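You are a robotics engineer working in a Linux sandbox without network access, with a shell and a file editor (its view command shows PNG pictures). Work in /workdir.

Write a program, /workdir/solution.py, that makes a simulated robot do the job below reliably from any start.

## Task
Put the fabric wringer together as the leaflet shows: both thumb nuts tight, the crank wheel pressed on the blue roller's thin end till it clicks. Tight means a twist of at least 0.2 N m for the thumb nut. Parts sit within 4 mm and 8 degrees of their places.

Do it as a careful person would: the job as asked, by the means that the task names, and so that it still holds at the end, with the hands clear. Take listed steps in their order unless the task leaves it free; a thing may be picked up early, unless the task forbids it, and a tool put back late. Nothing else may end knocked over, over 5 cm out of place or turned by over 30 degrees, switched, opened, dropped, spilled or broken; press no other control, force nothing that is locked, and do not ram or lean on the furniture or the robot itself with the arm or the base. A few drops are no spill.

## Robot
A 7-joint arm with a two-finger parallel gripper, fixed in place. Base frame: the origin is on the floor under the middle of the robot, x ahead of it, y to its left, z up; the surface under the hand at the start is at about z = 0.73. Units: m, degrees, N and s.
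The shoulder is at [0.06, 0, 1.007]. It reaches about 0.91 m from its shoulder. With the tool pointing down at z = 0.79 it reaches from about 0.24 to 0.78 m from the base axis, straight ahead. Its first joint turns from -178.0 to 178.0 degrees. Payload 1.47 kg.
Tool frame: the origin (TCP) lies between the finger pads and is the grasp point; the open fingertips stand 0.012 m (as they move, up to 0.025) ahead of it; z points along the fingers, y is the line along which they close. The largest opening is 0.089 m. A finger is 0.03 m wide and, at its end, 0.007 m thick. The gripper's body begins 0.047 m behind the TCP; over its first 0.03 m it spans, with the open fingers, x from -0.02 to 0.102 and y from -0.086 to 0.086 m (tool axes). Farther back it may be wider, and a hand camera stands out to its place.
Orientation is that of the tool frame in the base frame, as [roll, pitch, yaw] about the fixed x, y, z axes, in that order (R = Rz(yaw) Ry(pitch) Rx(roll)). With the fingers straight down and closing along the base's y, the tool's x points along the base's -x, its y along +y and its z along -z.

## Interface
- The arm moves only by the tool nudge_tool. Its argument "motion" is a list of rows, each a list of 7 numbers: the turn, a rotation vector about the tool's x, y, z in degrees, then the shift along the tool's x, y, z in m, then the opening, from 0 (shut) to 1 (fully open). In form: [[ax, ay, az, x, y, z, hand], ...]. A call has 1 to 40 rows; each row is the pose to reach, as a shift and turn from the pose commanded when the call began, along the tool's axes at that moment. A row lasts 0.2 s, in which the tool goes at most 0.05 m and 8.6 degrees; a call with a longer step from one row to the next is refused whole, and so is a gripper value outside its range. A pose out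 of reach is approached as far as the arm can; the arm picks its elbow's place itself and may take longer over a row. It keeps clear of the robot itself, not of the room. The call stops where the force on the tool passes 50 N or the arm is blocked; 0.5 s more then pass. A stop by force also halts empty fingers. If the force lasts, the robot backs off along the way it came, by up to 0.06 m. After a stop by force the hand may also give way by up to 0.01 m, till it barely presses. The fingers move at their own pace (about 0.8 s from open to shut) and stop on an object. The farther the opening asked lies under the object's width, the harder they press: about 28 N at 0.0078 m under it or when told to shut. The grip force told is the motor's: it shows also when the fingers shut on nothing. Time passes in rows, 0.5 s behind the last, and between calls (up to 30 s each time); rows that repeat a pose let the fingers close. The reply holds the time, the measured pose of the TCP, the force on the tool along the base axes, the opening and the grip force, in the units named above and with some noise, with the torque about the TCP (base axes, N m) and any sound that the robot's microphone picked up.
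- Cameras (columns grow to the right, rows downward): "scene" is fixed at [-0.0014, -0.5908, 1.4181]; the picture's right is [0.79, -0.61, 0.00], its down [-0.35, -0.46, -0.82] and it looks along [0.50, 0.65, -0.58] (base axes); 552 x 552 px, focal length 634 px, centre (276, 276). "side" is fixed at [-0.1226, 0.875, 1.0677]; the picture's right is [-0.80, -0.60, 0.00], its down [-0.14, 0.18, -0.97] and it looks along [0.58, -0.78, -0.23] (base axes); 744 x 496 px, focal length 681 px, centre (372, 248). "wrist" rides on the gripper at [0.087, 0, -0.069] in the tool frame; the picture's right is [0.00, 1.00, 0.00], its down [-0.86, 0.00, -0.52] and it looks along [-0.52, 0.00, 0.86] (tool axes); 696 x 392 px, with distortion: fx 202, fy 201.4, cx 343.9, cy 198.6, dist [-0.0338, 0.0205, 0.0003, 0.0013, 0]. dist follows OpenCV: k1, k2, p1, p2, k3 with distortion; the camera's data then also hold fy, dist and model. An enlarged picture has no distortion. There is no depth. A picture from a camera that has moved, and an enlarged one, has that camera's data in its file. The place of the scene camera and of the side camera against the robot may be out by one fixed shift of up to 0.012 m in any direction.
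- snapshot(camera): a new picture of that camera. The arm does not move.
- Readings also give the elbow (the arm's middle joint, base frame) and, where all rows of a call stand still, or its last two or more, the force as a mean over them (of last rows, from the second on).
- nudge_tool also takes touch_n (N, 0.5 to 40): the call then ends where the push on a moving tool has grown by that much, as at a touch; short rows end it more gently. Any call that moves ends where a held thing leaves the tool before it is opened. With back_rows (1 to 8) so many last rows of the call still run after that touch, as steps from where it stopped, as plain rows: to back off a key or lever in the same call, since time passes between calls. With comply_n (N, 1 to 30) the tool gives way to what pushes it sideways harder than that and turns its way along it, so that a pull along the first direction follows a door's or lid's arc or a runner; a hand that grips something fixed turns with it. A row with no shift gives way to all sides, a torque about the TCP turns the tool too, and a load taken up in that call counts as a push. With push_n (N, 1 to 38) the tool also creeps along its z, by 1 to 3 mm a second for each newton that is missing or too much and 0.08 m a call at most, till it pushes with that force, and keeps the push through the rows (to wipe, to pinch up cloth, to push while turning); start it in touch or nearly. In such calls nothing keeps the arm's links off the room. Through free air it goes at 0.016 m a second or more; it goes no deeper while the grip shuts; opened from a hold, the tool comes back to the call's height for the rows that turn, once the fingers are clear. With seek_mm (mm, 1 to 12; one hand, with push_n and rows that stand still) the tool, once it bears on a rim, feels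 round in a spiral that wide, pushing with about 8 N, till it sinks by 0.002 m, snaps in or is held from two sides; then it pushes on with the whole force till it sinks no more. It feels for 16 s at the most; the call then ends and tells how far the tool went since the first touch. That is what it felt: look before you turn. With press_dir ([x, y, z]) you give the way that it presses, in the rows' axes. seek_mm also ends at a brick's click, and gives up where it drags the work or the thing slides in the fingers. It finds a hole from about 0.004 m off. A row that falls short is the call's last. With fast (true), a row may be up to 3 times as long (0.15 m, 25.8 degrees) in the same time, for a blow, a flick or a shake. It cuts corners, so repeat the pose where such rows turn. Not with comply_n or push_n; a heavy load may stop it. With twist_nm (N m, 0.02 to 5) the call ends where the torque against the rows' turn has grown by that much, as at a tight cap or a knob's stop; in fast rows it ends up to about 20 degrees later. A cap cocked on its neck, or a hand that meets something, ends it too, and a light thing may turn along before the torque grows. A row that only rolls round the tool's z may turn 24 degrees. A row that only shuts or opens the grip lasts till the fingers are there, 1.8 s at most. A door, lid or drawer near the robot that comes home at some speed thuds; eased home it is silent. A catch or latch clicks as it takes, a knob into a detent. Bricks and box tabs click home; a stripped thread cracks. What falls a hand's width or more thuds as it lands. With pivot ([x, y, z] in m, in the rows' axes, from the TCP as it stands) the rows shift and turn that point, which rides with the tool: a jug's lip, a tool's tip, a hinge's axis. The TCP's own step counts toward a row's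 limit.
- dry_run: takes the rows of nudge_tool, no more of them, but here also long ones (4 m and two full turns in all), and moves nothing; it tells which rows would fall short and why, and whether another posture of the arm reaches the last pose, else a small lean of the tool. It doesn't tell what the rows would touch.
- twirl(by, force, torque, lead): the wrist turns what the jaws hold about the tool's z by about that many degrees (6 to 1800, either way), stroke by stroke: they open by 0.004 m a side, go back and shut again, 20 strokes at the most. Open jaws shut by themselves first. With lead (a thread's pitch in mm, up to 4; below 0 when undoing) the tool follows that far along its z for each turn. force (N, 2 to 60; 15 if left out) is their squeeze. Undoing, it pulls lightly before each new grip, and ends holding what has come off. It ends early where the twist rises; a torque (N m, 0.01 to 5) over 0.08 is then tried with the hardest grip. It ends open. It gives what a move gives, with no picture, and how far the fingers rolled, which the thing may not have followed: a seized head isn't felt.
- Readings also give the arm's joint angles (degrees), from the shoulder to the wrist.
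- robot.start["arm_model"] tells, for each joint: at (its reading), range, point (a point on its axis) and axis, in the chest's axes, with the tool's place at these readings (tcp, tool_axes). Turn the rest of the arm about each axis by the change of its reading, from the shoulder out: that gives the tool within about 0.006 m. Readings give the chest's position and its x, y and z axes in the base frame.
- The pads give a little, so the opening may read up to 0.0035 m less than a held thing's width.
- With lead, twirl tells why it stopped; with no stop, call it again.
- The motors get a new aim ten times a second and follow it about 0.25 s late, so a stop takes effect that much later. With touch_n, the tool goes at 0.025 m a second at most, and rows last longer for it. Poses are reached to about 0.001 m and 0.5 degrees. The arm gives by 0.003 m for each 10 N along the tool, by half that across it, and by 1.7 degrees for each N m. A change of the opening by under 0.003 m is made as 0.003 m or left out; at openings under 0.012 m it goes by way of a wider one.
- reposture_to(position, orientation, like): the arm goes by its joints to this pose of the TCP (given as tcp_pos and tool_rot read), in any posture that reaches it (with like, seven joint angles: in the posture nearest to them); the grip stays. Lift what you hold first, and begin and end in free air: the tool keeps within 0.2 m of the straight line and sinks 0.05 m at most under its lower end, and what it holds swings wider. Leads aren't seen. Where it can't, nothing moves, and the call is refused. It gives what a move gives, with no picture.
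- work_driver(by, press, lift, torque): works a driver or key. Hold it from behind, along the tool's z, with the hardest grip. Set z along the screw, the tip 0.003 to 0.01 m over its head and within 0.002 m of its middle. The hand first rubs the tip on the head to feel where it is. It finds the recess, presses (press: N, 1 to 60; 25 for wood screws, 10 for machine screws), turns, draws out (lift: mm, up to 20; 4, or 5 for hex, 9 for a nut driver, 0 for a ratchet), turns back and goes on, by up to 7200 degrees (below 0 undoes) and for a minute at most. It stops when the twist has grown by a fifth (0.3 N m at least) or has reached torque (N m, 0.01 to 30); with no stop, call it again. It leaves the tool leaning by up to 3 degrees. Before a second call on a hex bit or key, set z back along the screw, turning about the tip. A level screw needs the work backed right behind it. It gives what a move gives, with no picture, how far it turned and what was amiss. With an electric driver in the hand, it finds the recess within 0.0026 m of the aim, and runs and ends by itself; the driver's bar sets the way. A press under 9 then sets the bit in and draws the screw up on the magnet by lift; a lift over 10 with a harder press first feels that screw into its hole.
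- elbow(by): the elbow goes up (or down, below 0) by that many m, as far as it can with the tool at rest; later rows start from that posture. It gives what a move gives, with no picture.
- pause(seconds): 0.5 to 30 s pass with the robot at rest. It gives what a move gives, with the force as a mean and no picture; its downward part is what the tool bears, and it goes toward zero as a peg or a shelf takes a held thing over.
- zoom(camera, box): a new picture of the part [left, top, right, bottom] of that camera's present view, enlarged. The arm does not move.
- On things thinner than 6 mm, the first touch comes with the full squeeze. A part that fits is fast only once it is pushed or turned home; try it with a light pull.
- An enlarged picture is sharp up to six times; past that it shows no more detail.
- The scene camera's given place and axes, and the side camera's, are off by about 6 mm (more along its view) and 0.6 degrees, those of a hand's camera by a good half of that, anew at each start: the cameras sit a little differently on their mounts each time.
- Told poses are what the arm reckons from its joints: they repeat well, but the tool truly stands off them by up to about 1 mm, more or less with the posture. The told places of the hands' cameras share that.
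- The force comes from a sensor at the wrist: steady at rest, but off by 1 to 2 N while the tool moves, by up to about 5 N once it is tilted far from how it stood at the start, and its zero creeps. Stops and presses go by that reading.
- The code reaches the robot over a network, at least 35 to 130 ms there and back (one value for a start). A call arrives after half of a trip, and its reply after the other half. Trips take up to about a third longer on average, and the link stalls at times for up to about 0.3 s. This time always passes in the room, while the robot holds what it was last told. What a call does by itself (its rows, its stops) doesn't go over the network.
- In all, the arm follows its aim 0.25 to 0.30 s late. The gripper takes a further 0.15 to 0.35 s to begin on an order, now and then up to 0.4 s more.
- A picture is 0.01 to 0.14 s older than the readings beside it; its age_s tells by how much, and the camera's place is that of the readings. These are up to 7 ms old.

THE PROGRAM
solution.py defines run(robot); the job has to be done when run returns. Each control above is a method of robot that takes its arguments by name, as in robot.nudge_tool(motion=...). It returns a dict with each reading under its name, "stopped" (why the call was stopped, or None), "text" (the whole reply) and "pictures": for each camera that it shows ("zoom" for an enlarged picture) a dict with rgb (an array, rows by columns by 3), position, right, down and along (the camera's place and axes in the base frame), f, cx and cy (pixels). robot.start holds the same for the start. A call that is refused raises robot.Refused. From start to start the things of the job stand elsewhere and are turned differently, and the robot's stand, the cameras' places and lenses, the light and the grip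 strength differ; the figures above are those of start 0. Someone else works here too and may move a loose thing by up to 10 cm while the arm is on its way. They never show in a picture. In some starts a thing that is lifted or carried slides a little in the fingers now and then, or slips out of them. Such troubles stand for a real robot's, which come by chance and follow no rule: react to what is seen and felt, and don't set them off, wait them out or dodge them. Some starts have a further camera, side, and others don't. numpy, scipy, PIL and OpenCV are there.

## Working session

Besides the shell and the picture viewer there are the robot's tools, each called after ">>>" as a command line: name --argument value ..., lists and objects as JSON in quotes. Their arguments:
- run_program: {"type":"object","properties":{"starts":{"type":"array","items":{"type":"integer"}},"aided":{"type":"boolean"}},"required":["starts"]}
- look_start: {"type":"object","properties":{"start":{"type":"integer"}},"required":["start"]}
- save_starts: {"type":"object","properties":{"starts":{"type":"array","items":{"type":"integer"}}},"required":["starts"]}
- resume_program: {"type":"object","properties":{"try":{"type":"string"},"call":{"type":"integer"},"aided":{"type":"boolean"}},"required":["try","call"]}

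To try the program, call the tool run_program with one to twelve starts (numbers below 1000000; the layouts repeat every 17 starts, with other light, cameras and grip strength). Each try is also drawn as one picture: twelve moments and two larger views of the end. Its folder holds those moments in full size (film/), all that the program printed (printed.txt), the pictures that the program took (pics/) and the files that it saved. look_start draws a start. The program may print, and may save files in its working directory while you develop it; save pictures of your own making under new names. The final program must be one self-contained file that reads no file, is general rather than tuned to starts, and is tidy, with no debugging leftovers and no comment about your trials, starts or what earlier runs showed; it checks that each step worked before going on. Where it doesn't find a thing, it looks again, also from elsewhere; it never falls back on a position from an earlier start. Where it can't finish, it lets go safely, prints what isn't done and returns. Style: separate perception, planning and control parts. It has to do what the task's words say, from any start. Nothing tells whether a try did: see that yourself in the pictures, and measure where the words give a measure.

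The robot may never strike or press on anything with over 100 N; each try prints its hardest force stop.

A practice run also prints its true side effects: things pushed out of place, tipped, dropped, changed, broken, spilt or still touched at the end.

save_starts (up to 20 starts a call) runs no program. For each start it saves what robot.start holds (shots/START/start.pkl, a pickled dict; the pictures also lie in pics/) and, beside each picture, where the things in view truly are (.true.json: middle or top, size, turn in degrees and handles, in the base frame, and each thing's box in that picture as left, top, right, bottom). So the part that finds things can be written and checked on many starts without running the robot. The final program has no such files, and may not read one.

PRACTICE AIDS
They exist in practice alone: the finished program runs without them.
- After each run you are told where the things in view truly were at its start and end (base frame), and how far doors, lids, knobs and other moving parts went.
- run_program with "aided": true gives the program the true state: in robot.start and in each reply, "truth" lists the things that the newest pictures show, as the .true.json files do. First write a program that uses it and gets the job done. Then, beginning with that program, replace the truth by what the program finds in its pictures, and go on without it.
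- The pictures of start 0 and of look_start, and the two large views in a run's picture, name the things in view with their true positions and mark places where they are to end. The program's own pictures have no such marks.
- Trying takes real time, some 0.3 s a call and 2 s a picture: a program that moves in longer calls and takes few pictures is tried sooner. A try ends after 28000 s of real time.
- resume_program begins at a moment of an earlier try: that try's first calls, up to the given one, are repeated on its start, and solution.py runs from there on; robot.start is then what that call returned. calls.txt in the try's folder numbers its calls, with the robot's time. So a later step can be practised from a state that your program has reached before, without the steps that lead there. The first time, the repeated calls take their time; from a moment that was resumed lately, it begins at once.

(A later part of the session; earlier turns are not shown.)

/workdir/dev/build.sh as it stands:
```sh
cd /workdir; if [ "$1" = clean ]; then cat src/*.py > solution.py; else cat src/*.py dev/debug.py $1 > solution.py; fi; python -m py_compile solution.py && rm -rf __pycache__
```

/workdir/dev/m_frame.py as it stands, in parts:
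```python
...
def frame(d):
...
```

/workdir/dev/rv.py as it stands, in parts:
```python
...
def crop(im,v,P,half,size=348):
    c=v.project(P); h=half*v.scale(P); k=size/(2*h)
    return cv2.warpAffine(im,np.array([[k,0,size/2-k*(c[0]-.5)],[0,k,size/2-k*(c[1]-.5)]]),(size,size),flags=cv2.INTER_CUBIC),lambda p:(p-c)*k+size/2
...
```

```bash
cd /workdir && bash dev/build.sh clean && awk 'length>100' solution.py | wc -l && grep -c "_D\." solution.py; wc -l solution.py && python -c "import ast;ast.parse(open('solution.py').read())" && cp solution.py dev/solution_086.py && rm -rf dev/src_086 && cp -r src dev/src_086 && cat dev/chk079.py && ls
```

```text
0
0
3015 solution.py
import numpy as np
# frame(x,y,yaw), then name:(x,y,z)
R={
188:((.437,.465,-45),dict(pan=[(.437,.465,.76)],blue=[(.443,.459,.791)],white=[(.438,.466,.827)],bar=[(.437,.466,.879)],bear=[(.363,.54,.775),(.511,.391,.775)],block=[(.511,.391,.847),(.362,.539,.847)],spring=[(.362,.539,.862),(.511,.39,.862)],rod=[(.469,.498,.809),(.405,.433,.809)],nut=[(.35,.527,.892),(.524,.403,.892)],wheel=[(.542,.36,.791)])),
189:((.609,.076,-179.6),dict(pan=[(.609,.076,.76)],blue=[(.6,.075,.791)],white=[(.609,.075,.827)],bar=[(.611,.076,.879)],bear=[(.714,.077,.775),(.504,.076,.775)],block=[(.504,.075,.847),(.714,.077,.847)],spring=[(.714,.078,.862),(.504,.075,.862)],rod=[(.611,.03,.809),(.609,.122,.809)],nut=[(.714,.094,.892),(.505,.058,.892)],wheel=[(.461,.074,.791)])),
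190:((.437,.465,-45),dict(pan=[(.438,.465,.76)],blue=[(.443,.459,.791)],white=[(.438,.465,.827)],bar=[(.437,.467,.879)],bear=[(.511,.391,.775),(.362,.54,.775)],block=[(.363,.54,.847),(.511,.391,.847)],spring=[(.363,.541,.862),(.511,.39,.862)],rod=[(.469,.497,.809),(.405,.433,.809)],nut=[(.35,.527,.892),(.524,.403,.892)],wheel=[(.542,.361,.791)])),
191:((.485,.43,-46),dict(pan=[(.485,.43,.76)],blue=[(.491,.424,.791)],white=[(.486,.43,.827)],bar=[(.484,.431,.879)],bear=[(.411,.506,.775),(.558,.355,.775)],block=[(.412,.506,.847),(.557,.354,.847)],spring=[(.412,.505,.862),(.557,.354,.862)],rod=[(.517,.462,.809),(.451,.398,.809)],nut=[(.57,.367,.892),(.399,.494,.892)],wheel=[(.587,.323,.791)])),
192:((.488,-.03,-90),dict(pan=[(.488,-.031,.76)],blue=[(.487,-.038,.791)],white=[(.489,-.031,.827)],bar=[(.488,-.031,.879)],bear=[(.488,.076,.775),(.487,-.134,.775)],block=[(.487,-.134,.847),(.488,.075,.847)],spring=[(.487,.075,.862),(.487,-.134,.862)],rod=[(.533,-.03,.809),(.442,-.03,.809)],nut=[(.471,.075,.892),(.505,-.135,.892)],wheel=[(.487,-.178,.791)])),
193:((.543,-.153,-89.3),dict(pan=[(.544,-.154,.76)],blue=[(.543,-.162,.791)],white=[(.544,-.153,.827)],bar=[(.543,-.154,.879)],bear=[(.542,-.048,.775),(.545,-.258,.775)],block=[(.543,-.258,.847),(.541,-.048,.847)],spring=[(.541,-.048,.862),(.543,-.258,.862)],rod=[(.588,-.153,.809),(.497,-.154,.809)],nut=[(.525,-.049,.892),(.562,-.258,.892)],wheel=[(.544,-.301,.791)])),
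194:((.404,-.302,-135.6),dict(pan=[(.404,-.301,.76)],blue=[(.398,-.308,.791)],white=[(.405,-.302,.827)],bar=[(.405,-.302,.879)],bear=[(.329,-.375,.775),(.479,-.228,.775)],block=[(.479,-.229,.847),(.329,-.375,.847)],spring=[(.478,-.229,.862),(.328,-.376,.862)],rod=[(.436,-.335,.809),(.372,-.268,.809)],nut=[(.467,-.216,.892),(.341,-.388,.892)],wheel=[(.298,-.406,.791)])),
195:((.421,.482,-40.5),dict(pan=[(.42,.482,.76)],blue=[(.428,.476,.791)],white=[(.422,.483,.827)],bar=[(.422,.483,.879)],bear=[(.342,.55,.775),(.501,.414,.775)],block=[(.501,.414,.847),(.342,.55,.847)],spring=[(.501,.413,.862),(.341,.55,.862)],rod=[(.45,.517,.809),(.392,.448,.809)],nut=[(.513,.427,.892),(.33,.537,.892)],wheel=[(.535,.386,.791)])),
196:((.421,.355,-44),dict(pan=[(.421,.355,.76)],blue=[(.426,.348,.791)],white=[(.421,.356,.827)],bar=[(.421,.355,.879)],bear=[(.496,.282,.775),(.345,.428,.775)],block=[(.345,.428,.847),(.496,.282,.847)],spring=[(.495,.281,.862),(.344,.428,.862)],rod=[(.449,.39,.814),(.389,.322,.809)],nut=[(.333,.416,.892),(.508,.294,.892)],wheel=[(.526,.251,.791)])),
197:((.477,.432,-45.3),dict(pan=[(.477,.432,.76)],blue=[(.483,.426,.791)],white=[(.477,.432,.827)],bar=[(.477,.432,.879)],bear=[(.402,.506,.775),(.55,.357,.775)],block=[(.403,.506,.847),(.55,.357,.847)],spring=[(.55,.356,.862),(.402,.506,.862)],rod=[(.509,.463,.809),(.444,.4,.809)],nut=[(.39,.494,.892),(.563,.369,.892)],wheel=[(.581,.326,.791)]))}
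E=(1,-1)
S=dict(pan=[(0,0,760)],blue=[(9,0,791)],white=[(0,0,827)],bar=[(0,0,879)],bear=[(e*105,0,775) for e in E],block=[(e*105,0,847) for e in E],spring=[(e*105,0,862) for e in E],rod=[(0,e*45.5,809) for e in E],nut=[(e*105,e*17.5,892) for e in E],wheel=[(148,0,791)])
for n,((x,y,a),P) in R.items():
    c,s=np.cos(np.radians(a)),np.sin(np.radians(a)); out=[]
    for k,ps in P.items():
        for p in ps:
            d=np.array([c*(p[0]-x)+s*(p[1]-y),-s*(p[0]-x)+c*(p[1]-y),p[2]])*1e3
            out.append((min(np.linalg.norm(d-q) for q in S[k]),k))
    print(n,[(k,round(float(e),1)) for e,k in sorted(out)[::-1][:2]])
dev
pics
runs
shots
solution.py
src
start0
```

>>> run_program --starts '[208,209,210,211,212,213,214,215,216,217]'

```text
start 208: the program ran to its end; ended at 1244 s after 594 calls; force stops 0; side effects: none; picture: runs/086_start208/film.png
truly, at the start (base frame, m): wringer frame middle [0.485, 0.43, 0.819], turned -46.0 degrees; drip pan middle [0.67, 0.151, 0.747], turned -46.0 degrees; blue drive roller middle [0.273, 0.636, 0.764], turned -136.0 degrees; white roller middle [0.318, 0.693, 0.764], turned -136.0 degrees; top bar middle [0.194, 0.574, 0.745], turned -46.0 degrees; brass bearing middle [0.409, 0.375, 0.748], turned -96.0 degrees; pressure block middle [0.413, 0.183, 0.752], turned 32.0 degrees; red spring middle [0.271, 0.358, 0.749], turned 29.0 degrees; guide rod middle [0.711, 0.232, 0.757], turned 44.0 degrees; brass bearing middle [0.262, 0.426, 0.748], turned 163.0 degrees; pressure block middle [0.421, 0.323, 0.752], turned -38.0 degrees; red spring middle [0.375, 0.256, 0.749], turned 40.0 degrees; guide rod middle [0.745, 0.265, 0.757], turned 44.0 degrees; thumb nut middle [0.449, 0.211, 0.746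], turned 82.0 degrees; thumb nut middle [0.464, 0.28, 0.746], turned -124.0 degrees; crank wheel middle [0.626, 0.053, 0.767], turned -46.0 degrees
truly, at the end (base frame, m): wringer frame middle [0.485, 0.43, 0.819], turned -46.0 degrees; drip pan middle [0.484, 0.431, 0.76], turned 134.0 degrees; blue drive roller middle [0.49, 0.424, 0.791], turned -136.0 degrees; white roller middle [0.486, 0.431, 0.827], turned -136.0 degrees; top bar middle [0.484, 0.43, 0.879], turned -47.0 degrees; brass bearing middle [0.411, 0.506, 0.775], turned 134.0 degrees; pressure block middle [0.412, 0.506, 0.847], turned 134.0 degrees; red spring middle [0.411, 0.506, 0.862], turned 28.0 degrees; guide rod middle [0.453, 0.399, 0.809], turned 44.0 degrees; brass bearing middle [0.557, 0.355, 0.775], turned 134.0 degrees; pressure block middle [0.557, 0.354, 0.847], turned -46.0 degrees; red spring middle [0.557, 0.354, 0.862], turned 44.0 degrees; guide rod middle [0.517, 0.462, 0.809], turned 44.0 degrees; thumb nut middle [0.57, 0.367, 0.892], turned 71.0 degrees; thumb nut middle [0.399, 0.494, 0.892], turned -102.0 degrees; crank wheel middle [0.586, 0.323, 0.791], turned 44.0 degrees
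bearing: it has slid in the fingers
spring: the fingers didn't close on the part
spring: it isn't where it was seen
The wringer is assembled.

start 209: the program ran to its end; ended at 1171 s after 571 calls; force stops 0; side effects: none; picture: runs/086_start209/film.png
truly, at the start (base frame, m): wringer frame middle [0.488, -0.03, 0.819], turned -90.0 degrees; drip pan middle [0.428, -0.36, 0.747], turned -90.0 degrees; blue drive roller middle [0.478, 0.265, 0.764], turned -180.0 degrees; white roller middle [0.55, 0.275, 0.764], turned -180.0 degrees; top bar middle [0.378, 0.275, 0.745], turned -90.0 degrees; brass bearing middle [0.278, 0.068, 0.748], turned 123.0 degrees; pressure block middle [0.273, -0.161, 0.752], turned -105.0 degrees; red spring middle [0.281, 0.0, 0.749], turned 75.0 degrees; guide rod middle [0.513, -0.33, 0.757], turned 0.0 degrees; brass bearing middle [0.336, 0.041, 0.748], turned 101.0 degrees; pressure block middle [0.383, 0.062, 0.752], turned 172.0 degrees; red spring middle [0.366, 0.105, 0.749], turned 17.0 degrees; guide rod middle [0.561, -0.33, 0.757], turned 0.0 degrees; thumb nut middle [0.267, -0.081, 0.746], turned -122.0 degrees; thumb nut middle [0.373, -0.132, 0.746], turned 55.0 degrees; crank wheel middle [0.328, -0.4, 0.767], turned -90.0 degrees
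truly, at the end (base frame, m): wringer frame middle [0.488, -0.03, 0.819], turned -90.0 degrees; drip pan middle [0.488, -0.029, 0.76], turned -90.0 degrees; blue drive roller middle [0.487, -0.038, 0.791], turned -180.0 degrees; white roller middle [0.489, -0.03, 0.827], turned 0.0 degrees; top bar middle [0.489, -0.03, 0.879], turned 90.0 degrees; brass bearing middle [0.487, 0.076, 0.775], turned 90.0 degrees; pressure block middle [0.488, -0.134, 0.847], turned -90.0 degrees; red spring middle [0.487, 0.075, 0.862], turned 75.0 degrees; guide rod middle [0.534, -0.03, 0.809], turned -180.0 degrees; brass bearing middle [0.488, -0.134, 0.775], turned 90.0 degrees; pressure block middle [0.488, 0.076, 0.847], turned 90.0 degrees; red spring middle [0.487, -0.134, 0.862], turned -4.0 degrees; guide rod middle [0.442, -0.03, 0.809], turned 0.0 degrees; thumb nut middle [0.471, 0.075, 0.892], turned -106.0 degrees; thumb nut middle [0.506, -0.135, 0.892], turned 39.0 degrees; crank wheel middle [0.487, -0.178, 0.791], turned 0.0 degrees
pressure block: it isn't where it was seen
The wringer is assembled.

start 210: the program ran to its end; ended at 1221 s after 608 calls; force stops 0; side effects: none; picture: runs/086_start210/film.png
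truly, at the start (base frame, m): wringer frame middle [0.543, -0.153, 0.819], turned -89.0 degrees; drip pan middle [0.486, -0.484, 0.747], turned -89.0 degrees; blue drive roller middle [0.53, 0.142, 0.764], turned -179.0 degrees; white roller middle [0.602, 0.152, 0.764], turned -179.0 degrees; top bar middle [0.43, 0.151, 0.745], turned -89.0 degrees; brass bearing middle [0.427, -0.189, 0.748], turned 89.0 degrees; pressure block middle [0.439, -0.125, 0.752], turned 39.0 degrees; red spring middle [0.393, -0.067, 0.749], turned -129.0 degrees; guide rod middle [0.571, -0.453, 0.757], turned 1.0 degrees; brass bearing middle [0.332, -0.007, 0.748], turned -7.0 degrees; pressure block middle [0.427, -0.288, 0.752], turned 140.0 degrees; red spring middle [0.352, -0.283, 0.749], turned 28.0 degrees; guide rod middle [0.619, -0.453, 0.757], turned 1.0 degrees; thumb nut middle [0.323, -0.205, 0.746], turned 52.0 degrees; thumb nut middle [0.416, -0.239, 0.746], turned 6.0 degrees; crank wheel middle [0.387, -0.525, 0.767], turned -89.0 degrees
truly, at the end (base frame, m): wringer frame middle [0.543, -0.153, 0.819], turned -89.0 degrees; drip pan middle [0.543, -0.152, 0.76], turned -89.0 degrees; blue drive roller middle [0.542, -0.162, 0.791], turned -180.0 degrees; white roller middle [0.544, -0.152, 0.827], turned 1.0 degrees; top bar middle [0.544, -0.154, 0.879], turned 91.0 degrees; brass bearing middle [0.541, -0.048, 0.775], turned 91.0 degrees; pressure block middle [0.544, -0.258, 0.847], turned 91.0 degrees; red spring middle [0.542, -0.048, 0.862], turned -119.0 degrees; guide rod middle [0.589, -0.153, 0.809], turned -179.0 degrees; brass bearing middle [0.544, -0.258, 0.775], turned -89.0 degrees; pressure block middle [0.542, -0.048, 0.847], turned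 91.0 degrees; red spring middle [0.543, -0.258, 0.862], turned 76.0 degrees; guide rod middle [0.498, -0.154, 0.809], turned 1.0 degrees; thumb nut middle [0.525, -0.048, 0.892], turned 76.0 degrees; thumb nut middle [0.562, -0.258, 0.892], turned -7.0 degrees; crank wheel middle [0.544, -0.301, 0.791], turned -179.0 degrees
drip pan: the part left the fingers
spring: it has slid in the fingers
The wringer is assembled.

start 211: the program ran to its end; ended at 1306 s after 629 calls; force stops 0; side effects: none; picture: runs/086_start211/film.png
truly, at the start (base frame, m): wringer frame middle [0.403, -0.302, 0.819], turned -136.0 degrees; drip pan middle [0.124, -0.489, 0.747], turned -136.0 degrees; blue drive roller middle [0.608, -0.09, 0.764], turned 134.0 degrees; white roller middle [0.665, -0.134, 0.764], turned 134.0 degrees; top bar middle [0.545, -0.011, 0.745], turned -136.0 degrees; brass bearing middle [0.172, -0.23, 0.748], turned 180.0 degrees; pressure block middle [0.317, -0.249, 0.752], turned -104.0 degrees; red spring middle [0.351, -0.012, 0.737], turned -136.0 degrees; guide rod middle [0.205, -0.529, 0.757], turned -46.0 degrees; brass bearing middle [0.275, -0.295, 0.748], turned 144.0 degrees; pressure block middle [0.227, -0.181, 0.752], turned 41.0 degrees; red spring middle [0.385, -0.172, 0.749], turned 128.0 degrees; guide rod middle [0.239, -0.564, 0.757], turned -46.0 degrees; thumb nut middle [0.23, -0.356, 0.746], turned 83.0 degrees; thumb nut middle [0.261, -0.134, 0.746], turned -102.0 degrees; crank wheel middle [0.026, -0.445, 0.767], turned -136.0 degrees
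truly, at the end (base frame, m): wringer frame middle [0.403, -0.302, 0.819], turned -136.0 degrees; drip pan middle [0.404, -0.302, 0.76], turned 44.0 degrees; blue drive roller middle [0.396, -0.308, 0.791], turned 134.0 degrees; white roller middle [0.403, -0.301, 0.827], turned 134.0 degrees; top bar middle [0.403, -0.302, 0.879], turned -136.0 degrees; brass bearing middle [0.328, -0.375, 0.775], turned -136.0 degrees; pressure block middle [0.479, -0.229, 0.847], turned 44.0 degrees; red spring middle [0.479, -0.229, 0.862], turned 179.0 degrees; guide rod middle [0.435, -0.335, 0.809], turned 134.0 degrees; brass bearing middle [0.479, -0.229, 0.775], turned 44.0 degrees; pressure block middle [0.328, -0.375, 0.847], turned 44.0 degrees; red spring middle [0.328, -0.375, 0.862], turned 70.0 degrees; guide rod middle [0.371, -0.268, 0.809], turned -46.0 degrees; thumb nut middle [0.34, -0.388, 0.892], turned 162.0 degrees; thumb nut middle [0.466, -0.216, 0.892], turned -101.0 degrees; crank wheel middle [0.296, -0.404, 0.791], turned -46.0 degrees
spring: the fingers didn't close on the part
spring: it isn't where it was seen
The wringer is assembled.

start 212: the program ran to its end; ended at 1205 s after 589 calls; force stops 0; side effects: none; picture: runs/086_start212/film.png
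truly, at the start (base frame, m): wringer frame middle [0.421, 0.482, 0.819], turned -41.0 degrees; drip pan middle [0.628, 0.189, 0.747], turned -45.0 degrees; blue drive roller middle [0.221, 0.667, 0.764], turned -135.0 degrees; white roller middle [0.265, 0.725, 0.764], turned -135.0 degrees; top bar middle [0.144, 0.603, 0.745], turned -45.0 degrees; brass bearing middle [0.327, 0.286, 0.748], turned -39.0 degrees; pressure block middle [0.224, 0.387, 0.752], turned -175.0 degrees; red spring middle [0.445, 0.274, 0.749], turned -83.0 degrees; guide rod middle [0.667, 0.271, 0.757], turned 45.0 degrees; brass bearing middle [0.279, 0.425, 0.748], turned -78.0 degrees; pressure block middle [0.288, 0.325, 0.752], turned 17.0 degrees; red spring middle [0.327, 0.407, 0.749], turned -102.0 degrees; guide rod middle [0.701, 0.305, 0.757], turned 45.0 degrees; thumb nut middle [0.371, 0.257, 0.746], turned -5.0 degrees; thumb nut middle [0.492, 0.303, 0.746], turned -126.0 degrees; crank wheel middle [0.585, 0.091, 0.767], turned -45.0 degrees
truly, at the end (base frame, m): wringer frame middle [0.421, 0.482, 0.819], turned -41.0 degrees; drip pan middle [0.421, 0.483, 0.76], turned 139.0 degrees; blue drive roller middle [0.427, 0.476, 0.791], turned -131.0 degrees; white roller middle [0.422, 0.483, 0.827], turned -131.0 degrees; top bar middle [0.421, 0.483, 0.879], turned -41.0 degrees; brass bearing middle [0.341, 0.55, 0.775], turned -41.0 degrees; pressure block middle [0.501, 0.414, 0.847], turned 139.0 degrees; red spring middle [0.501, 0.413, 0.862], turned -77.0 degrees; guide rod middle [0.451, 0.517, 0.809], turned -131.0 degrees; brass bearing middle [0.501, 0.415, 0.775], turned -41.0 degrees; pressure block middle [0.341, 0.551, 0.847], turned -41.0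 degrees; red spring middle [0.341, 0.55, 0.862], turned -58.0 degrees; guide rod middle [0.392, 0.447, 0.809], turned 49.0 degrees; thumb nut middle [0.33, 0.537, 0.892], turned 7.0 degrees; thumb nut middle [0.513, 0.427, 0.892], turned -151.0 degrees; crank wheel middle [0.533, 0.385, 0.791], turned -131.0 degrees
drip pan: the part left the fingers
drip pan: the fingers didn't close on the part
drip pan: it isn't where it was seen
thumb nut: the part left the fingers
The wringer is assembled.

start 213: the program ran to its end; ended at 1180 s after 549 calls; force stops 0; side effects: none; picture: runs/086_start213/film.png
truly, at the start (base frame, m): wringer frame middle [0.421, 0.355, 0.819], turned -44.0 degrees; drip pan middle [0.615, 0.082, 0.747], turned -44.0 degrees; blue drive roller middle [0.202, 0.553, 0.764], turned -134.0 degrees; white roller middle [0.245, 0.612, 0.764], turned -134.0 degrees; top bar middle [0.125, 0.489, 0.745], turned -44.0 degrees; brass bearing middle [0.425, 0.19, 0.748], turned 28.0 degrees; pressure block middle [0.486, 0.204, 0.752], turned -31.0 degrees; red spring middle [0.309, 0.314, 0.749], turned 108.0 degrees; guide rod middle [0.653, 0.163, 0.757], turned 46.0 degrees; brass bearing middle [0.265, 0.232, 0.748], turned -44.0 degrees; pressure block middle [0.292, 0.168, 0.752], turned 25.0 degrees; red spring middle [0.324, 0.141, 0.749], turned -152.0 degrees; guide rod middle [0.687, 0.198, 0.757], turned 46.0 degrees; thumb nut middle [0.464, 0.096, 0.746], turned -44.0 degrees; thumb nut middle [0.509, 0.053, 0.746], turned -44.0 degrees; crank wheel middle [0.574, -0.018, 0.767], turned -44.0 degrees
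truly, at the end (base frame, m): wringer frame middle [0.421, 0.355, 0.819], turned -44.0 degrees; drip pan middle [0.422, 0.354, 0.76], turned -45.0 degrees; blue drive roller middle [0.427, 0.348, 0.791], turned -134.0 degrees; white roller middle [0.421, 0.355, 0.827], turned 45.0 degrees; top bar middle [0.421, 0.355, 0.879], turned 136.0 degrees; brass bearing middle [0.496, 0.281, 0.775], turned -44.0 degrees; pressure block middle [0.345, 0.427, 0.847], turned 136.0 degrees; red spring middle [0.496, 0.28, 0.862], turned 40.0 degrees; guide rod middle [0.453, 0.387, 0.809], turned -134.0 degrees; brass bearing middle [0.346, 0.427, 0.775], turned -44.0 degrees; pressure block middle [0.496, 0.281, 0.847], turned -44.0 degrees; red spring middle [0.346, 0.427, 0.862], turned -141.0 degrees; guide rod middle [0.388, 0.323, 0.809], turned 46.0 degrees; thumb nut middle [0.333, 0.416, 0.892], turned -31.0 degrees; thumb nut middle [0.508, 0.294, 0.892], turned -53.0 degrees; crank wheel middle [0.528, 0.251, 0.791], turned 46.0 degrees
bearing: it has slid in the fingers
The wringer is assembled.

start 214: the program ran to its end; ended at 1129 s after 521 calls; force stops 0; side effects: none; picture: runs/086_start214/film.png
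truly, at the start (base frame, m): wringer frame middle [0.477, 0.431, 0.819], turned -45.0 degrees; drip pan middle [0.666, 0.155, 0.747], turned -45.0 degrees; blue drive roller middle [0.262, 0.634, 0.764], turned -135.0 degrees; white roller middle [0.306, 0.692, 0.764], turned -135.0 degrees; top bar middle [0.184, 0.571, 0.745], turned -45.0 degrees; brass bearing middle [0.345, 0.434, 0.748], turned -169.0 degrees; pressure block middle [0.307, 0.472, 0.752], turned 139.0 degrees; red spring middle [0.415, 0.336, 0.749], turned 64.0 degrees; guide rod middle [0.706, 0.236, 0.757], turned 45.0 degrees; brass bearing middle [0.435, 0.162, 0.748], turned -165.0 degrees; pressure block middle [0.349, 0.267, 0.752], turned -176.0 degrees; red spring middle [0.305, 0.326, 0.749], turned -7.0 degrees; guide rod middle [0.74, 0.269, 0.757], turned 45.0 degrees; thumb nut middle [0.377, 0.374, 0.746], turned 179.0 degrees; thumb nut middle [0.559, 0.128, 0.746], turned -45.0 degrees; crank wheel middle [0.623, 0.056, 0.767], turned -45.0 degrees
truly, at the end (base frame, m): wringer frame middle [0.477, 0.431, 0.819], turned -45.0 degrees; drip pan middle [0.476, 0.432, 0.76], turned 134.0 degrees; blue drive roller middle [0.483, 0.425, 0.791], turned -135.0 degrees; white roller middle [0.477, 0.432, 0.827], turned -135.0 degrees; top bar middle [0.477, 0.432, 0.879], turned -45.0 degrees; brass bearing middle [0.402, 0.506, 0.775], turned -45.0 degrees; pressure block middle [0.402, 0.506, 0.847], turned 135.0 degrees; red spring middle [0.402, 0.506, 0.862], turned 27.0 degrees; guide rod middle [0.509, 0.464, 0.809], turned -135.0 degrees; brass bearing middle [0.551, 0.357, 0.775], turned 134.0 degrees; pressure block middle [0.55, 0.357, 0.847], turned 135.0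 degrees; red spring middle [0.55, 0.357, 0.862], turned -8.0 degrees; guide rod middle [0.444, 0.399, 0.809], turned 45.0 degrees; thumb nut middle [0.391, 0.494, 0.892], turned 92.0 degrees; thumb nut middle [0.563, 0.369, 0.892], turned -45.0 degrees; crank wheel middle [0.581, 0.326, 0.791], turned 45.0 degrees
The wringer is assembled.

start 215: the program ran to its end; ended at 1203 s after 550 calls; force stops 0; side effects: none; picture: runs/086_start215/film.png
truly, at the start (base frame, m): wringer frame middle [0.638, 0.02, 0.819], turned -90.0 degrees; drip pan middle [0.578, -0.31, 0.747], turned -90.0 degrees; blue drive roller middle [0.628, 0.315, 0.764], turned 180.0 degrees; white roller middle [0.7, 0.325, 0.764], turned -180.0 degrees; top bar middle [0.528, 0.325, 0.745], turned -90.0 degrees; brass bearing middle [0.44, 0.068, 0.748], turned 88.0 degrees; pressure block middle [0.608, -0.131, 0.752], turned -12.0 degrees; red spring middle [0.436, -0.01, 0.749], turned -144.0 degrees; guide rod middle [0.663, -0.28, 0.757], turned 0.0 degrees; brass bearing middle [0.537, 0.134, 0.748], turned -62.0 degrees; pressure block middle [0.433, 0.108, 0.752], turned -115.0 degrees; red spring middle [0.571, -0.131, 0.749], turned -44.0 degrees; guide rod middle [0.711, -0.28, 0.757], turned 0.0 degrees; thumb nut middle [0.49, 0.043, 0.746], turned -27.0 degrees; thumb nut middle [0.417, -0.133, 0.746], turned 31.0 degrees; crank wheel middle [0.478, -0.35, 0.767], turned -90.0 degrees
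truly, at the end (base frame, m): wringer frame middle [0.638, 0.02, 0.819], turned -90.0 degrees; drip pan middle [0.638, 0.021, 0.76], turned 90.0 degrees; blue drive roller middle [0.638, 0.01, 0.791], turned -180.0 degrees; white roller middle [0.637, 0.018, 0.827], turned -180.0 degrees; top bar middle [0.638, 0.021, 0.879], turned -90.0 degrees; brass bearing middle [0.638, 0.124, 0.775], turned -90.0 degrees; pressure block middle [0.639, 0.124, 0.847], turned 90.0 degrees; red spring middle [0.638, -0.085, 0.862], turned -139.0 degrees; guide rod middle [0.684, 0.02, 0.809], turned 180.0 degrees; brass bearing middle [0.638, -0.086, 0.775], turned -90.0 degrees; pressure block middle [0.639, -0.086, 0.847], turned -90.0 degrees; red spring middle [0.639, 0.124, 0.862], turned 53.0 degrees; guide rod middle [0.592, 0.02, 0.809], turned 0.0 degrees; thumb nut middle [0.656, -0.085, 0.892], turned -45.0 degrees; thumb nut middle [0.621, 0.125, 0.892], turned 29.0 degrees; crank wheel middle [0.638, -0.13, 0.791], turned -180.0 degrees
The wringer is assembled.

start 216: the program ran to its end; ended at 1261 s after 586 calls; force stops 0; side effects: none; picture: runs/086_start216/film.png
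truly, at the start (base frame, m): wringer frame middle [0.494, 0.342, 0.819], turned 41.0 degrees; drip pan middle [0.628, 0.119, 0.747], turned -45.0 degrees; blue drive roller middle [0.221, 0.596, 0.764], turned -135.0 degrees; white roller middle [0.265, 0.654, 0.764], turned -135.0 degrees; top bar middle [0.144, 0.532, 0.745], turned -45.0 degrees; brass bearing middle [0.269, 0.371, 0.748], turned -42.0 degrees; pressure block middle [0.363, 0.419, 0.752], turned -179.0 degrees; red spring middle [0.377, 0.185, 0.749], turned -125.0 degrees; guide rod middle [0.667, 0.2, 0.757], turned 45.0 degrees; brass bearing middle [0.332, 0.344, 0.748], turned 23.0 degrees; pressure block middle [0.294, 0.404, 0.752], turned 28.0 degrees; red spring middle [0.521, 0.231, 0.749], turned 146.0 degrees; guide rod middle [0.701, 0.234, 0.757], turned 45.0 degrees; thumb nut middle [0.237, 0.308, 0.746], turned 175.0 degrees; thumb nut middle [0.521, 0.091, 0.746], turned -45.0 degrees; crank wheel middle [0.585, 0.02, 0.767], turned -45.0 degrees
truly, at the end (base frame, m): wringer frame middle [0.469, 0.322, 0.819], turned 46.0 degrees; drip pan middle [0.467, 0.322, 0.76], turned 46.0 degrees; blue drive roller middle [0.476, 0.329, 0.791], turned -44.0 degrees; white roller middle [0.467, 0.322, 0.827], turned 136.0 degrees; top bar middle [0.469, 0.324, 0.879], turned -134.0 degrees; brass bearing middle [0.541, 0.397, 0.775], turned -134.0 degrees; pressure block middle [0.541, 0.397, 0.847], turned 46.0 degrees; red spring middle [0.396, 0.246, 0.862], turned 178.0 degrees; guide rod middle [0.436, 0.354, 0.809], turned -43.0 degrees; brass bearing middle [0.395, 0.246, 0.775], turned 46.0 degrees; pressure block middle [0.396, 0.246, 0.847], turned -134.0 degrees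; red spring middle [0.541, 0.397, 0.862], turned 69.0 degrees; guide rod middle [0.503, 0.291, 0.809], turned 136.0 degrees; thumb nut middle [0.409, 0.234, 0.892], turned 142.0 degrees; thumb nut middle [0.529, 0.41, 0.892], turned -44.0 degrees; crank wheel middle [0.572, 0.43, 0.791], turned 136.0 degrees
The wringer is assembled.

start 217: the program ran to its end; ended at 1169 s after 564 calls; force stops 0; side effects: none; picture: runs/086_start217/film.png
truly, at the start (base frame, m): wringer frame middle [0.438, 0.408, 0.819], turned -46.0 degrees; drip pan middle [0.626, 0.13, 0.747], turned -46.0 degrees; blue drive roller middle [0.225, 0.612, 0.764], turned -136.0 degrees; white roller middle [0.269, 0.669, 0.764], turned -136.0 degrees; top bar middle [0.146, 0.549, 0.745], turned -46.0 degrees; brass bearing middle [0.489, 0.233, 0.748], turned 63.0 degrees; pressure block middle [0.253, 0.378, 0.752], turned 126.0 degrees; red spring middle [0.302, 0.23, 0.749], turned 148.0 degrees; guide rod middle [0.666, 0.211, 0.757], turned 44.0 degrees; brass bearing middle [0.261, 0.295, 0.748], turned 93.0 degrees; pressure block middle [0.324, 0.344, 0.752], turned -77.0 degrees; red spring middle [0.422, 0.255, 0.749], turned -41.0 degrees; guide rod middle [0.7, 0.245, 0.757], turned 44.0 degrees; thumb nut middle [0.398, 0.322, 0.746], turned 37.0 degrees; thumb nut middle [0.35, 0.183, 0.746], turned 83.0 degrees; crank wheel middle [0.583, 0.032, 0.767], turned -46.0 degrees
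truly, at the end (base frame, m): wringer frame middle [0.438, 0.408, 0.819], turned -46.0 degrees; drip pan middle [0.439, 0.409, 0.76], turned 134.0 degrees; blue drive roller middle [0.444, 0.401, 0.791], turned -136.0 degrees; white roller middle [0.439, 0.409, 0.827], turned -136.0 degrees; top bar middle [0.438, 0.408, 0.879], turned -46.0 degrees; brass bearing middle [0.364, 0.483, 0.775], turned 135.0 degrees; pressure block middle [0.512, 0.334, 0.847], turned 134.0 degrees; red spring middle [0.364, 0.482, 0.862], turned 148.0 degrees; guide rod middle [0.47, 0.439, 0.809], turned -135.0 degrees; brass bearing middle [0.512, 0.334, 0.775], turned 135.0 degrees; pressure block middle [0.364, 0.483, 0.847], turned -46.0 degrees; red spring middle [0.511, 0.333, 0.862], turned 0.0 degrees; guide rod middle [0.406, 0.376, 0.809], turned 44.0 degrees; thumb nut middle [0.352, 0.471, 0.892], turned -147.0 degrees; thumb nut middle [0.524, 0.345, 0.892], turned 79.0 degrees; crank wheel middle [0.542, 0.302, 0.791], turned -136.0 degrees
The wringer is assembled.
```

```bash
cd /workdir && cat > dev/chk086.py <<'EOF'
import numpy as np
# frame(x,y,yaw), then name:(x,y,z[,yaw])
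R={
208:((.485,.43,-46),dict(pan=[(.484,.431,.76,134)],blue=[(.49,.424,.791,-136)],white=[(.486,.431,.827,-136)],bar=[(.484,.43,.879,-47)],bear=[(.411,.506,.775,134),(.557,.355,.775,134)],block=[(.412,.506,.847,134),(.557,.354,.847,-46)],spring=[(.411,.506,.862),(.557,.354,.862)],rod=[(.453,.399,.809,44),(.517,.462,.809,44)],nut=[(.57,.367,.892),(.399,.494,.892)],wheel=[(.586,.323,.791,44)])),
209:((.488,-.03,-90),dict(pan=[(.488,-.029,.76,-90)],blue=[(.487,-.038,.791,-180)],white=[(.489,-.03,.827,0)],bar=[(.489,-.03,.879,90)],bear=[(.487,.076,.775,90),(.488,-.134,.775,90)],block=[(.488,-.134,.847,-90),(.488,.076,.847,90)],spring=[(.487,.075,.862),(.487,-.134,.862)],rod=[(.534,-.03,.809,-180),(.442,-.03,.809,0)],nut=[(.471,.075,.892),(.506,-.135,.892)],wheel=[(.487,-.178,.791,0)])),
210:((.543,-.153,-89.3),dict(pan=[(.543,-.152,.76,-89)],blue=[(.542,-.162,.791,-180)],white=[(.544,-.152,.827,1)],bar=[(.544,-.154,.879,91)],bear=[(.541,-.048,.775,91),(.544,-.258,.775,-89)],block=[(.544,-.258,.847,91),(.542,-.048,.847,91)],spring=[(.542,-.048,.862),(.543,-.258,.862)],rod=[(.589,-.153,.809,-179),(.498,-.154,.809,1)],nut=[(.525,-.048,.892),(.562,-.258,.892)],wheel=[(.544,-.301,.791,-179)])),
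211:((.403,-.302,-135.6),dict(pan=[(.404,-.302,.76,44)],blue=[(.396,-.308,.791,134)],white=[(.403,-.301,.827,134)],bar=[(.403,-.302,.879,-136)],bear=[(.328,-.375,.775,-136),(.479,-.229,.775,44)],block=[(.479,-.229,.847,44),(.328,-.375,.847,44)],spring=[(.479,-.229,.862),(.328,-.375,.862)],rod=[(.435,-.335,.809,134),(.371,-.268,.809,-46)],nut=[(.34,-.388,.892),(.466,-.216,.892)],wheel=[(.296,-.404,.791,-46)])),
212:((.421,.482,-40.5),dict(pan=[(.421,.483,.76,139)],blue=[(.427,.476,.791,-131)],white=[(.422,.483,.827,-131)],bar=[(.421,.483,.879,-41)],bear=[(.341,.55,.775,-41),(.501,.415,.775,-41)],block=[(.501,.414,.847,139),(.341,.551,.847,-41)],spring=[(.501,.413,.862),(.341,.55,.862)],rod=[(.451,.517,.809,-131),(.392,.447,.809,49)],nut=[(.33,.537,.892),(.513,.427,.892)],wheel=[(.533,.385,.791,-131)])),
213:((.421,.355,-44),dict(pan=[(.422,.354,.76,-45)],blue=[(.427,.348,.791,-134)],white=[(.421,.355,.827,45)],bar=[(.421,.355,.879,136)],bear=[(.496,.281,.775,-44),(.346,.427,.775,-44)],block=[(.345,.427,.847,136),(.496,.281,.847,-44)],spring=[(.496,.28,.862),(.346,.427,.862)],rod=[(.453,.387,.809,-134),(.388,.323,.809,46)],nut=[(.333,.416,.892),(.508,.294,.892)],wheel=[(.528,.251,.791,46)])),
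214:((.477,.431,-45.3),dict(pan=[(.476,.432,.76,134)],blue=[(.483,.425,.791,-135)],white=[(.477,.432,.827,-135)],bar=[(.477,.432,.879,-45)],bear=[(.402,.506,.775,-45),(.551,.357,.775,134)],block=[(.402,.506,.847,135),(.55,.357,.847,135)],spring=[(.402,.506,.862),(.55,.357,.862)],rod=[(.509,.464,.809,-135),(.444,.399,.809,45)],nut=[(.391,.494,.892),(.563,.369,.892)],wheel=[(.581,.326,.791,45)])),
215:((.638,.02,-90),dict(pan=[(.638,.021,.76,90)],blue=[(.638,.01,.791,-180)],white=[(.637,.018,.827,-180)],bar=[(.638,.021,.879,-90)],bear=[(.638,.124,.775,-90),(.638,-.086,.775,-90)],block=[(.639,.124,.847,90),(.639,-.086,.847,-90)],spring=[(.638,-.085,.862),(.639,.124,.862)],rod=[(.684,.02,.809,180),(.592,.02,.809,0)],nut=[(.656,-.085,.892),(.621,.125,.892)],wheel=[(.638,-.13,.791,-180)])),
216:((.469,.322,46),dict(pan=[(.467,.322,.76,46)],blue=[(.476,.329,.791,-44)],white=[(.467,.322,.827,136)],bar=[(.469,.324,.879,-134)],bear=[(.541,.397,.775,-134),(.395,.246,.775,46)],block=[(.541,.397,.847,46),(.396,.246,.847,-134)],spring=[(.396,.246,.862),(.541,.397,.862)],rod=[(.436,.354,.809,-43),(.503,.291,.809,136)],nut=[(.409,.234,.892),(.529,.41,.892)],wheel=[(.572,.43,.791,136)])),
217:((.438,.408,-45.6),dict(pan=[(.439,.409,.76,134)],blue=[(.444,.401,.791,-136)],white=[(.439,.409,.827,-136)],bar=[(.438,.408,.879,-46)],bear=[(.364,.483,.775,135),(.512,.334,.775,135)],block=[(.512,.334,.847,134),(.364,.483,.847,-46)],spring=[(.364,.482,.862),(.511,.333,.862)],rod=[(.47,.439,.809,-135),(.406,.376,.809,44)],nut=[(.352,.471,.892),(.524,.345,.892)],wheel=[(.542,.302,.791,-136)]))}
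E=(1,-1)
S=dict(pan=[(0,0,760)],blue=[(9,0,791)],white=[(0,0,827)],bar=[(0,0,879)],bear=[(e*105,0,775) for e in E],block=[(e*105,0,847) for e in E],spring=[(e*105,0,862) for e in E],rod=[(0,e*45.5,809) for e in E],nut=[(e*105,e*17.5,892) for e in E],wheel=[(148,0,791)])
for n,((x,y,a),P) in R.items():
    c,s=np.cos(np.radians(a)),np.sin(np.radians(a)); out=[]; ang=0; cnt=0
    for k,ps in P.items():
        for p in ps:
            cnt+=1
            d=np.array([c*(p[0]-x)+s*(p[1]-y),-s*(p[0]-x)+c*(p[1]-y),p[2]])*1e3
            out.append((min(np.linalg.norm(d-q) for q in S[k]),k))
            if len(p)>3: ang=max(ang,abs((p[3]-a+45)%90-45))
    print(n,cnt,[(k,round(float(e),1)) for e,k in sorted(out)[::-1][:2]],'max yaw err',round(ang,1))
EOF
python dev/chk086.py; cmp solution.py dev/solution_086.py && echo same; ls runs/086_start208; for s in 208 209 210 211 212 213 214 215 216 217; do echo -n "$s: "; grep -c -i click runs/086_start$s/calls.txt; done; head -5 runs/086_start208/calls.txt; grep -i -n "twirl" runs/086_start208/calls.txt
```

```text
208 15 [('wheel', 1.9), ('white', 1.4)] max yaw err 1
209 15 [('blue', 1.4), ('bear', 1.4)] max yaw err 0
210 15 [('white', 1.4), ('bar', 1.4)] max yaw err 0.7
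211 15 [('wheel', 2.0), ('rod', 1.5)] max yaw err 0.4
212 15 [('white', 1.4), ('bear', 1.2)] max yaw err 0.5
213 15 [('spring', 2.1), ('rod', 1.6)] max yaw err 1
214 15 [('pan', 1.4), ('spring', 1.2)] max yaw err 0.7
215 15 [('white', 2.2), ('wheel', 2.0)] max yaw err 0
216 15 [('bar', 2.0), ('white', 2.0)] max yaw err 1
217 15 [('white', 1.4), ('pan', 1.4)] max yaw err 0.6
same
calls.txt
film
film.png
pics
printed.txt
solution.py
208: 0
209: 0
210: 0
211: 0
212: 0
213: 0
214: 0
215: 0
216: 0
217: 0
1 3.6 s reposture_to
2 3.7 s zoom
3 4.2 s dry_run
4 7.5 s nudge_tool
5 7.6 s zoom
435:435 690.2 s twirl
437:437 752.7 s twirl
439:439 790.7 s twirl
471:471 892.5 s twirl
473:473 955.9 s twirl
475:475 992.5 s twirl
```

View /workdir/runs/086_start212/film.png

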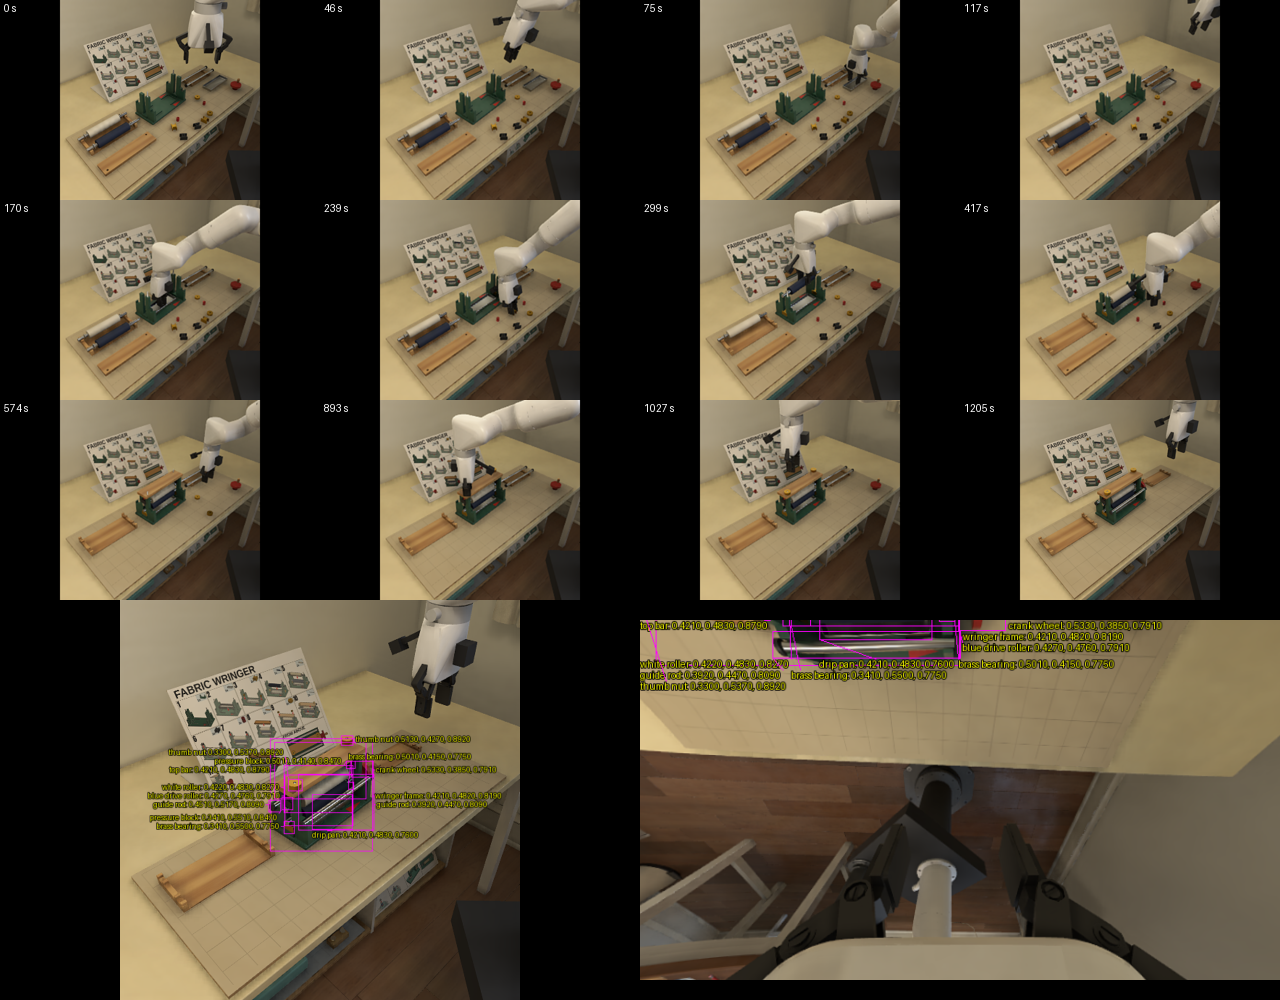

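```bash
cd /workdir && ls runs/086_start208/film | tail -5; python - <<'EOF'
from PIL import Image, ImageDraw
import glob
W=400
sheet=Image.new('RGB',(W*5,W*2))
for i,s in enumerate(range(208,218)):
    fs=sorted(glob.glob(f'runs/086_start{s}/film/*'))
    im=Image.open(f'runs/086_start{s}/film.png').convert('RGB').crop((1020,400,1220,600))
    cand=[f for f in fs if 'end' not in f]
    try:
        im=Image.open(cand[-1]).convert('RGB')
    except Exception as e: print(e)
    im=im.resize((W,W)); ImageDraw.Draw(im).text((5,5),str(s),fill='yellow')
    sheet.paste(im,((i%5)*W,(i//5)*W))
sheet.save('dev/ends086.png')
EOF
grep -n -i -E "start [0-9]|trial|earlier run|debug|TODO|open\(|np\.load|pickle|imwrite|truth" solution.py; echo ---; grep -n -i -E "click|twirl|torque=" solution.py; echo ---; python -m pyflakes solution.py 2>&1 | head; sed -n 1,40p solution.py
```

```text
07_453s.png
08_619s.png
09_893s.png
10_1083s.png
11_1244s.png
---
1916:        self.robot, self.clicked = robot, False
1930:        self.clicked |= any("snap" in line or "click" in line for line in heard)
2047:    def twirl(self, degrees, pitch, torque=None):
2050:        reply = self.robot.twirl(by=float(np.clip(degrees, -1800, 1800)), lead=pitch / MM, **limit)
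2873:            rolled, why = self.arm.twirl(360 * turns, self.PITCH, self.TIGHT)
2885:            degrees -= max(360, self.arm.twirl(-1080, -self.PITCH)[0])
2894:        """Pushes the wheel along the roller's thin end till it clicks, and evens out the play."""
2896:            if not self.arm.clicked:
2898:        if not self.arm.clicked:
2900:            raise Setback("it doesn't click")
2945:            self.arm.clicked = False
---
python3.13: No module named pyflakes
"""Assembles the fabric wringer in the order of its leaflet.

Sections: geometry (poses, solids, the parts' drawings), perception (cameras, finding and
fitting parts), planning (arm model, clearance, choice of grips), control (moves and guarded
moves) and the job itself.  Lengths are in metres unless a table says millimetres.
"""
import copy
import functools
import itertools
import math

import cv2
import numpy as np
from scipy import ndimage
from scipy.spatial.transform import Rotation

MM = 0.001
X, Y, Z = np.eye(3)


# ======================================================================================
# Geometry
# ======================================================================================

def turn(axis, degrees):
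    """Rotation matrix about an axis."""
    x, y, z = unit(axis)
    cross = np.array([[0, -z, y], [z, 0, -x], [-y, x, 0]])
    angle = math.radians(degrees)
    return np.eye(3) + math.sin(angle) * cross + (1 - math.cos(angle)) * cross @ cross


def unit(v):
    v = np.asarray(v, float)
    return v / max(np.linalg.norm(v), 1e-12)


def pose(position=(0, 0, 0), rotation=None):
    """4 x 4 pose from a position and a rotation matrix."""
    result = np.eye(4)
```

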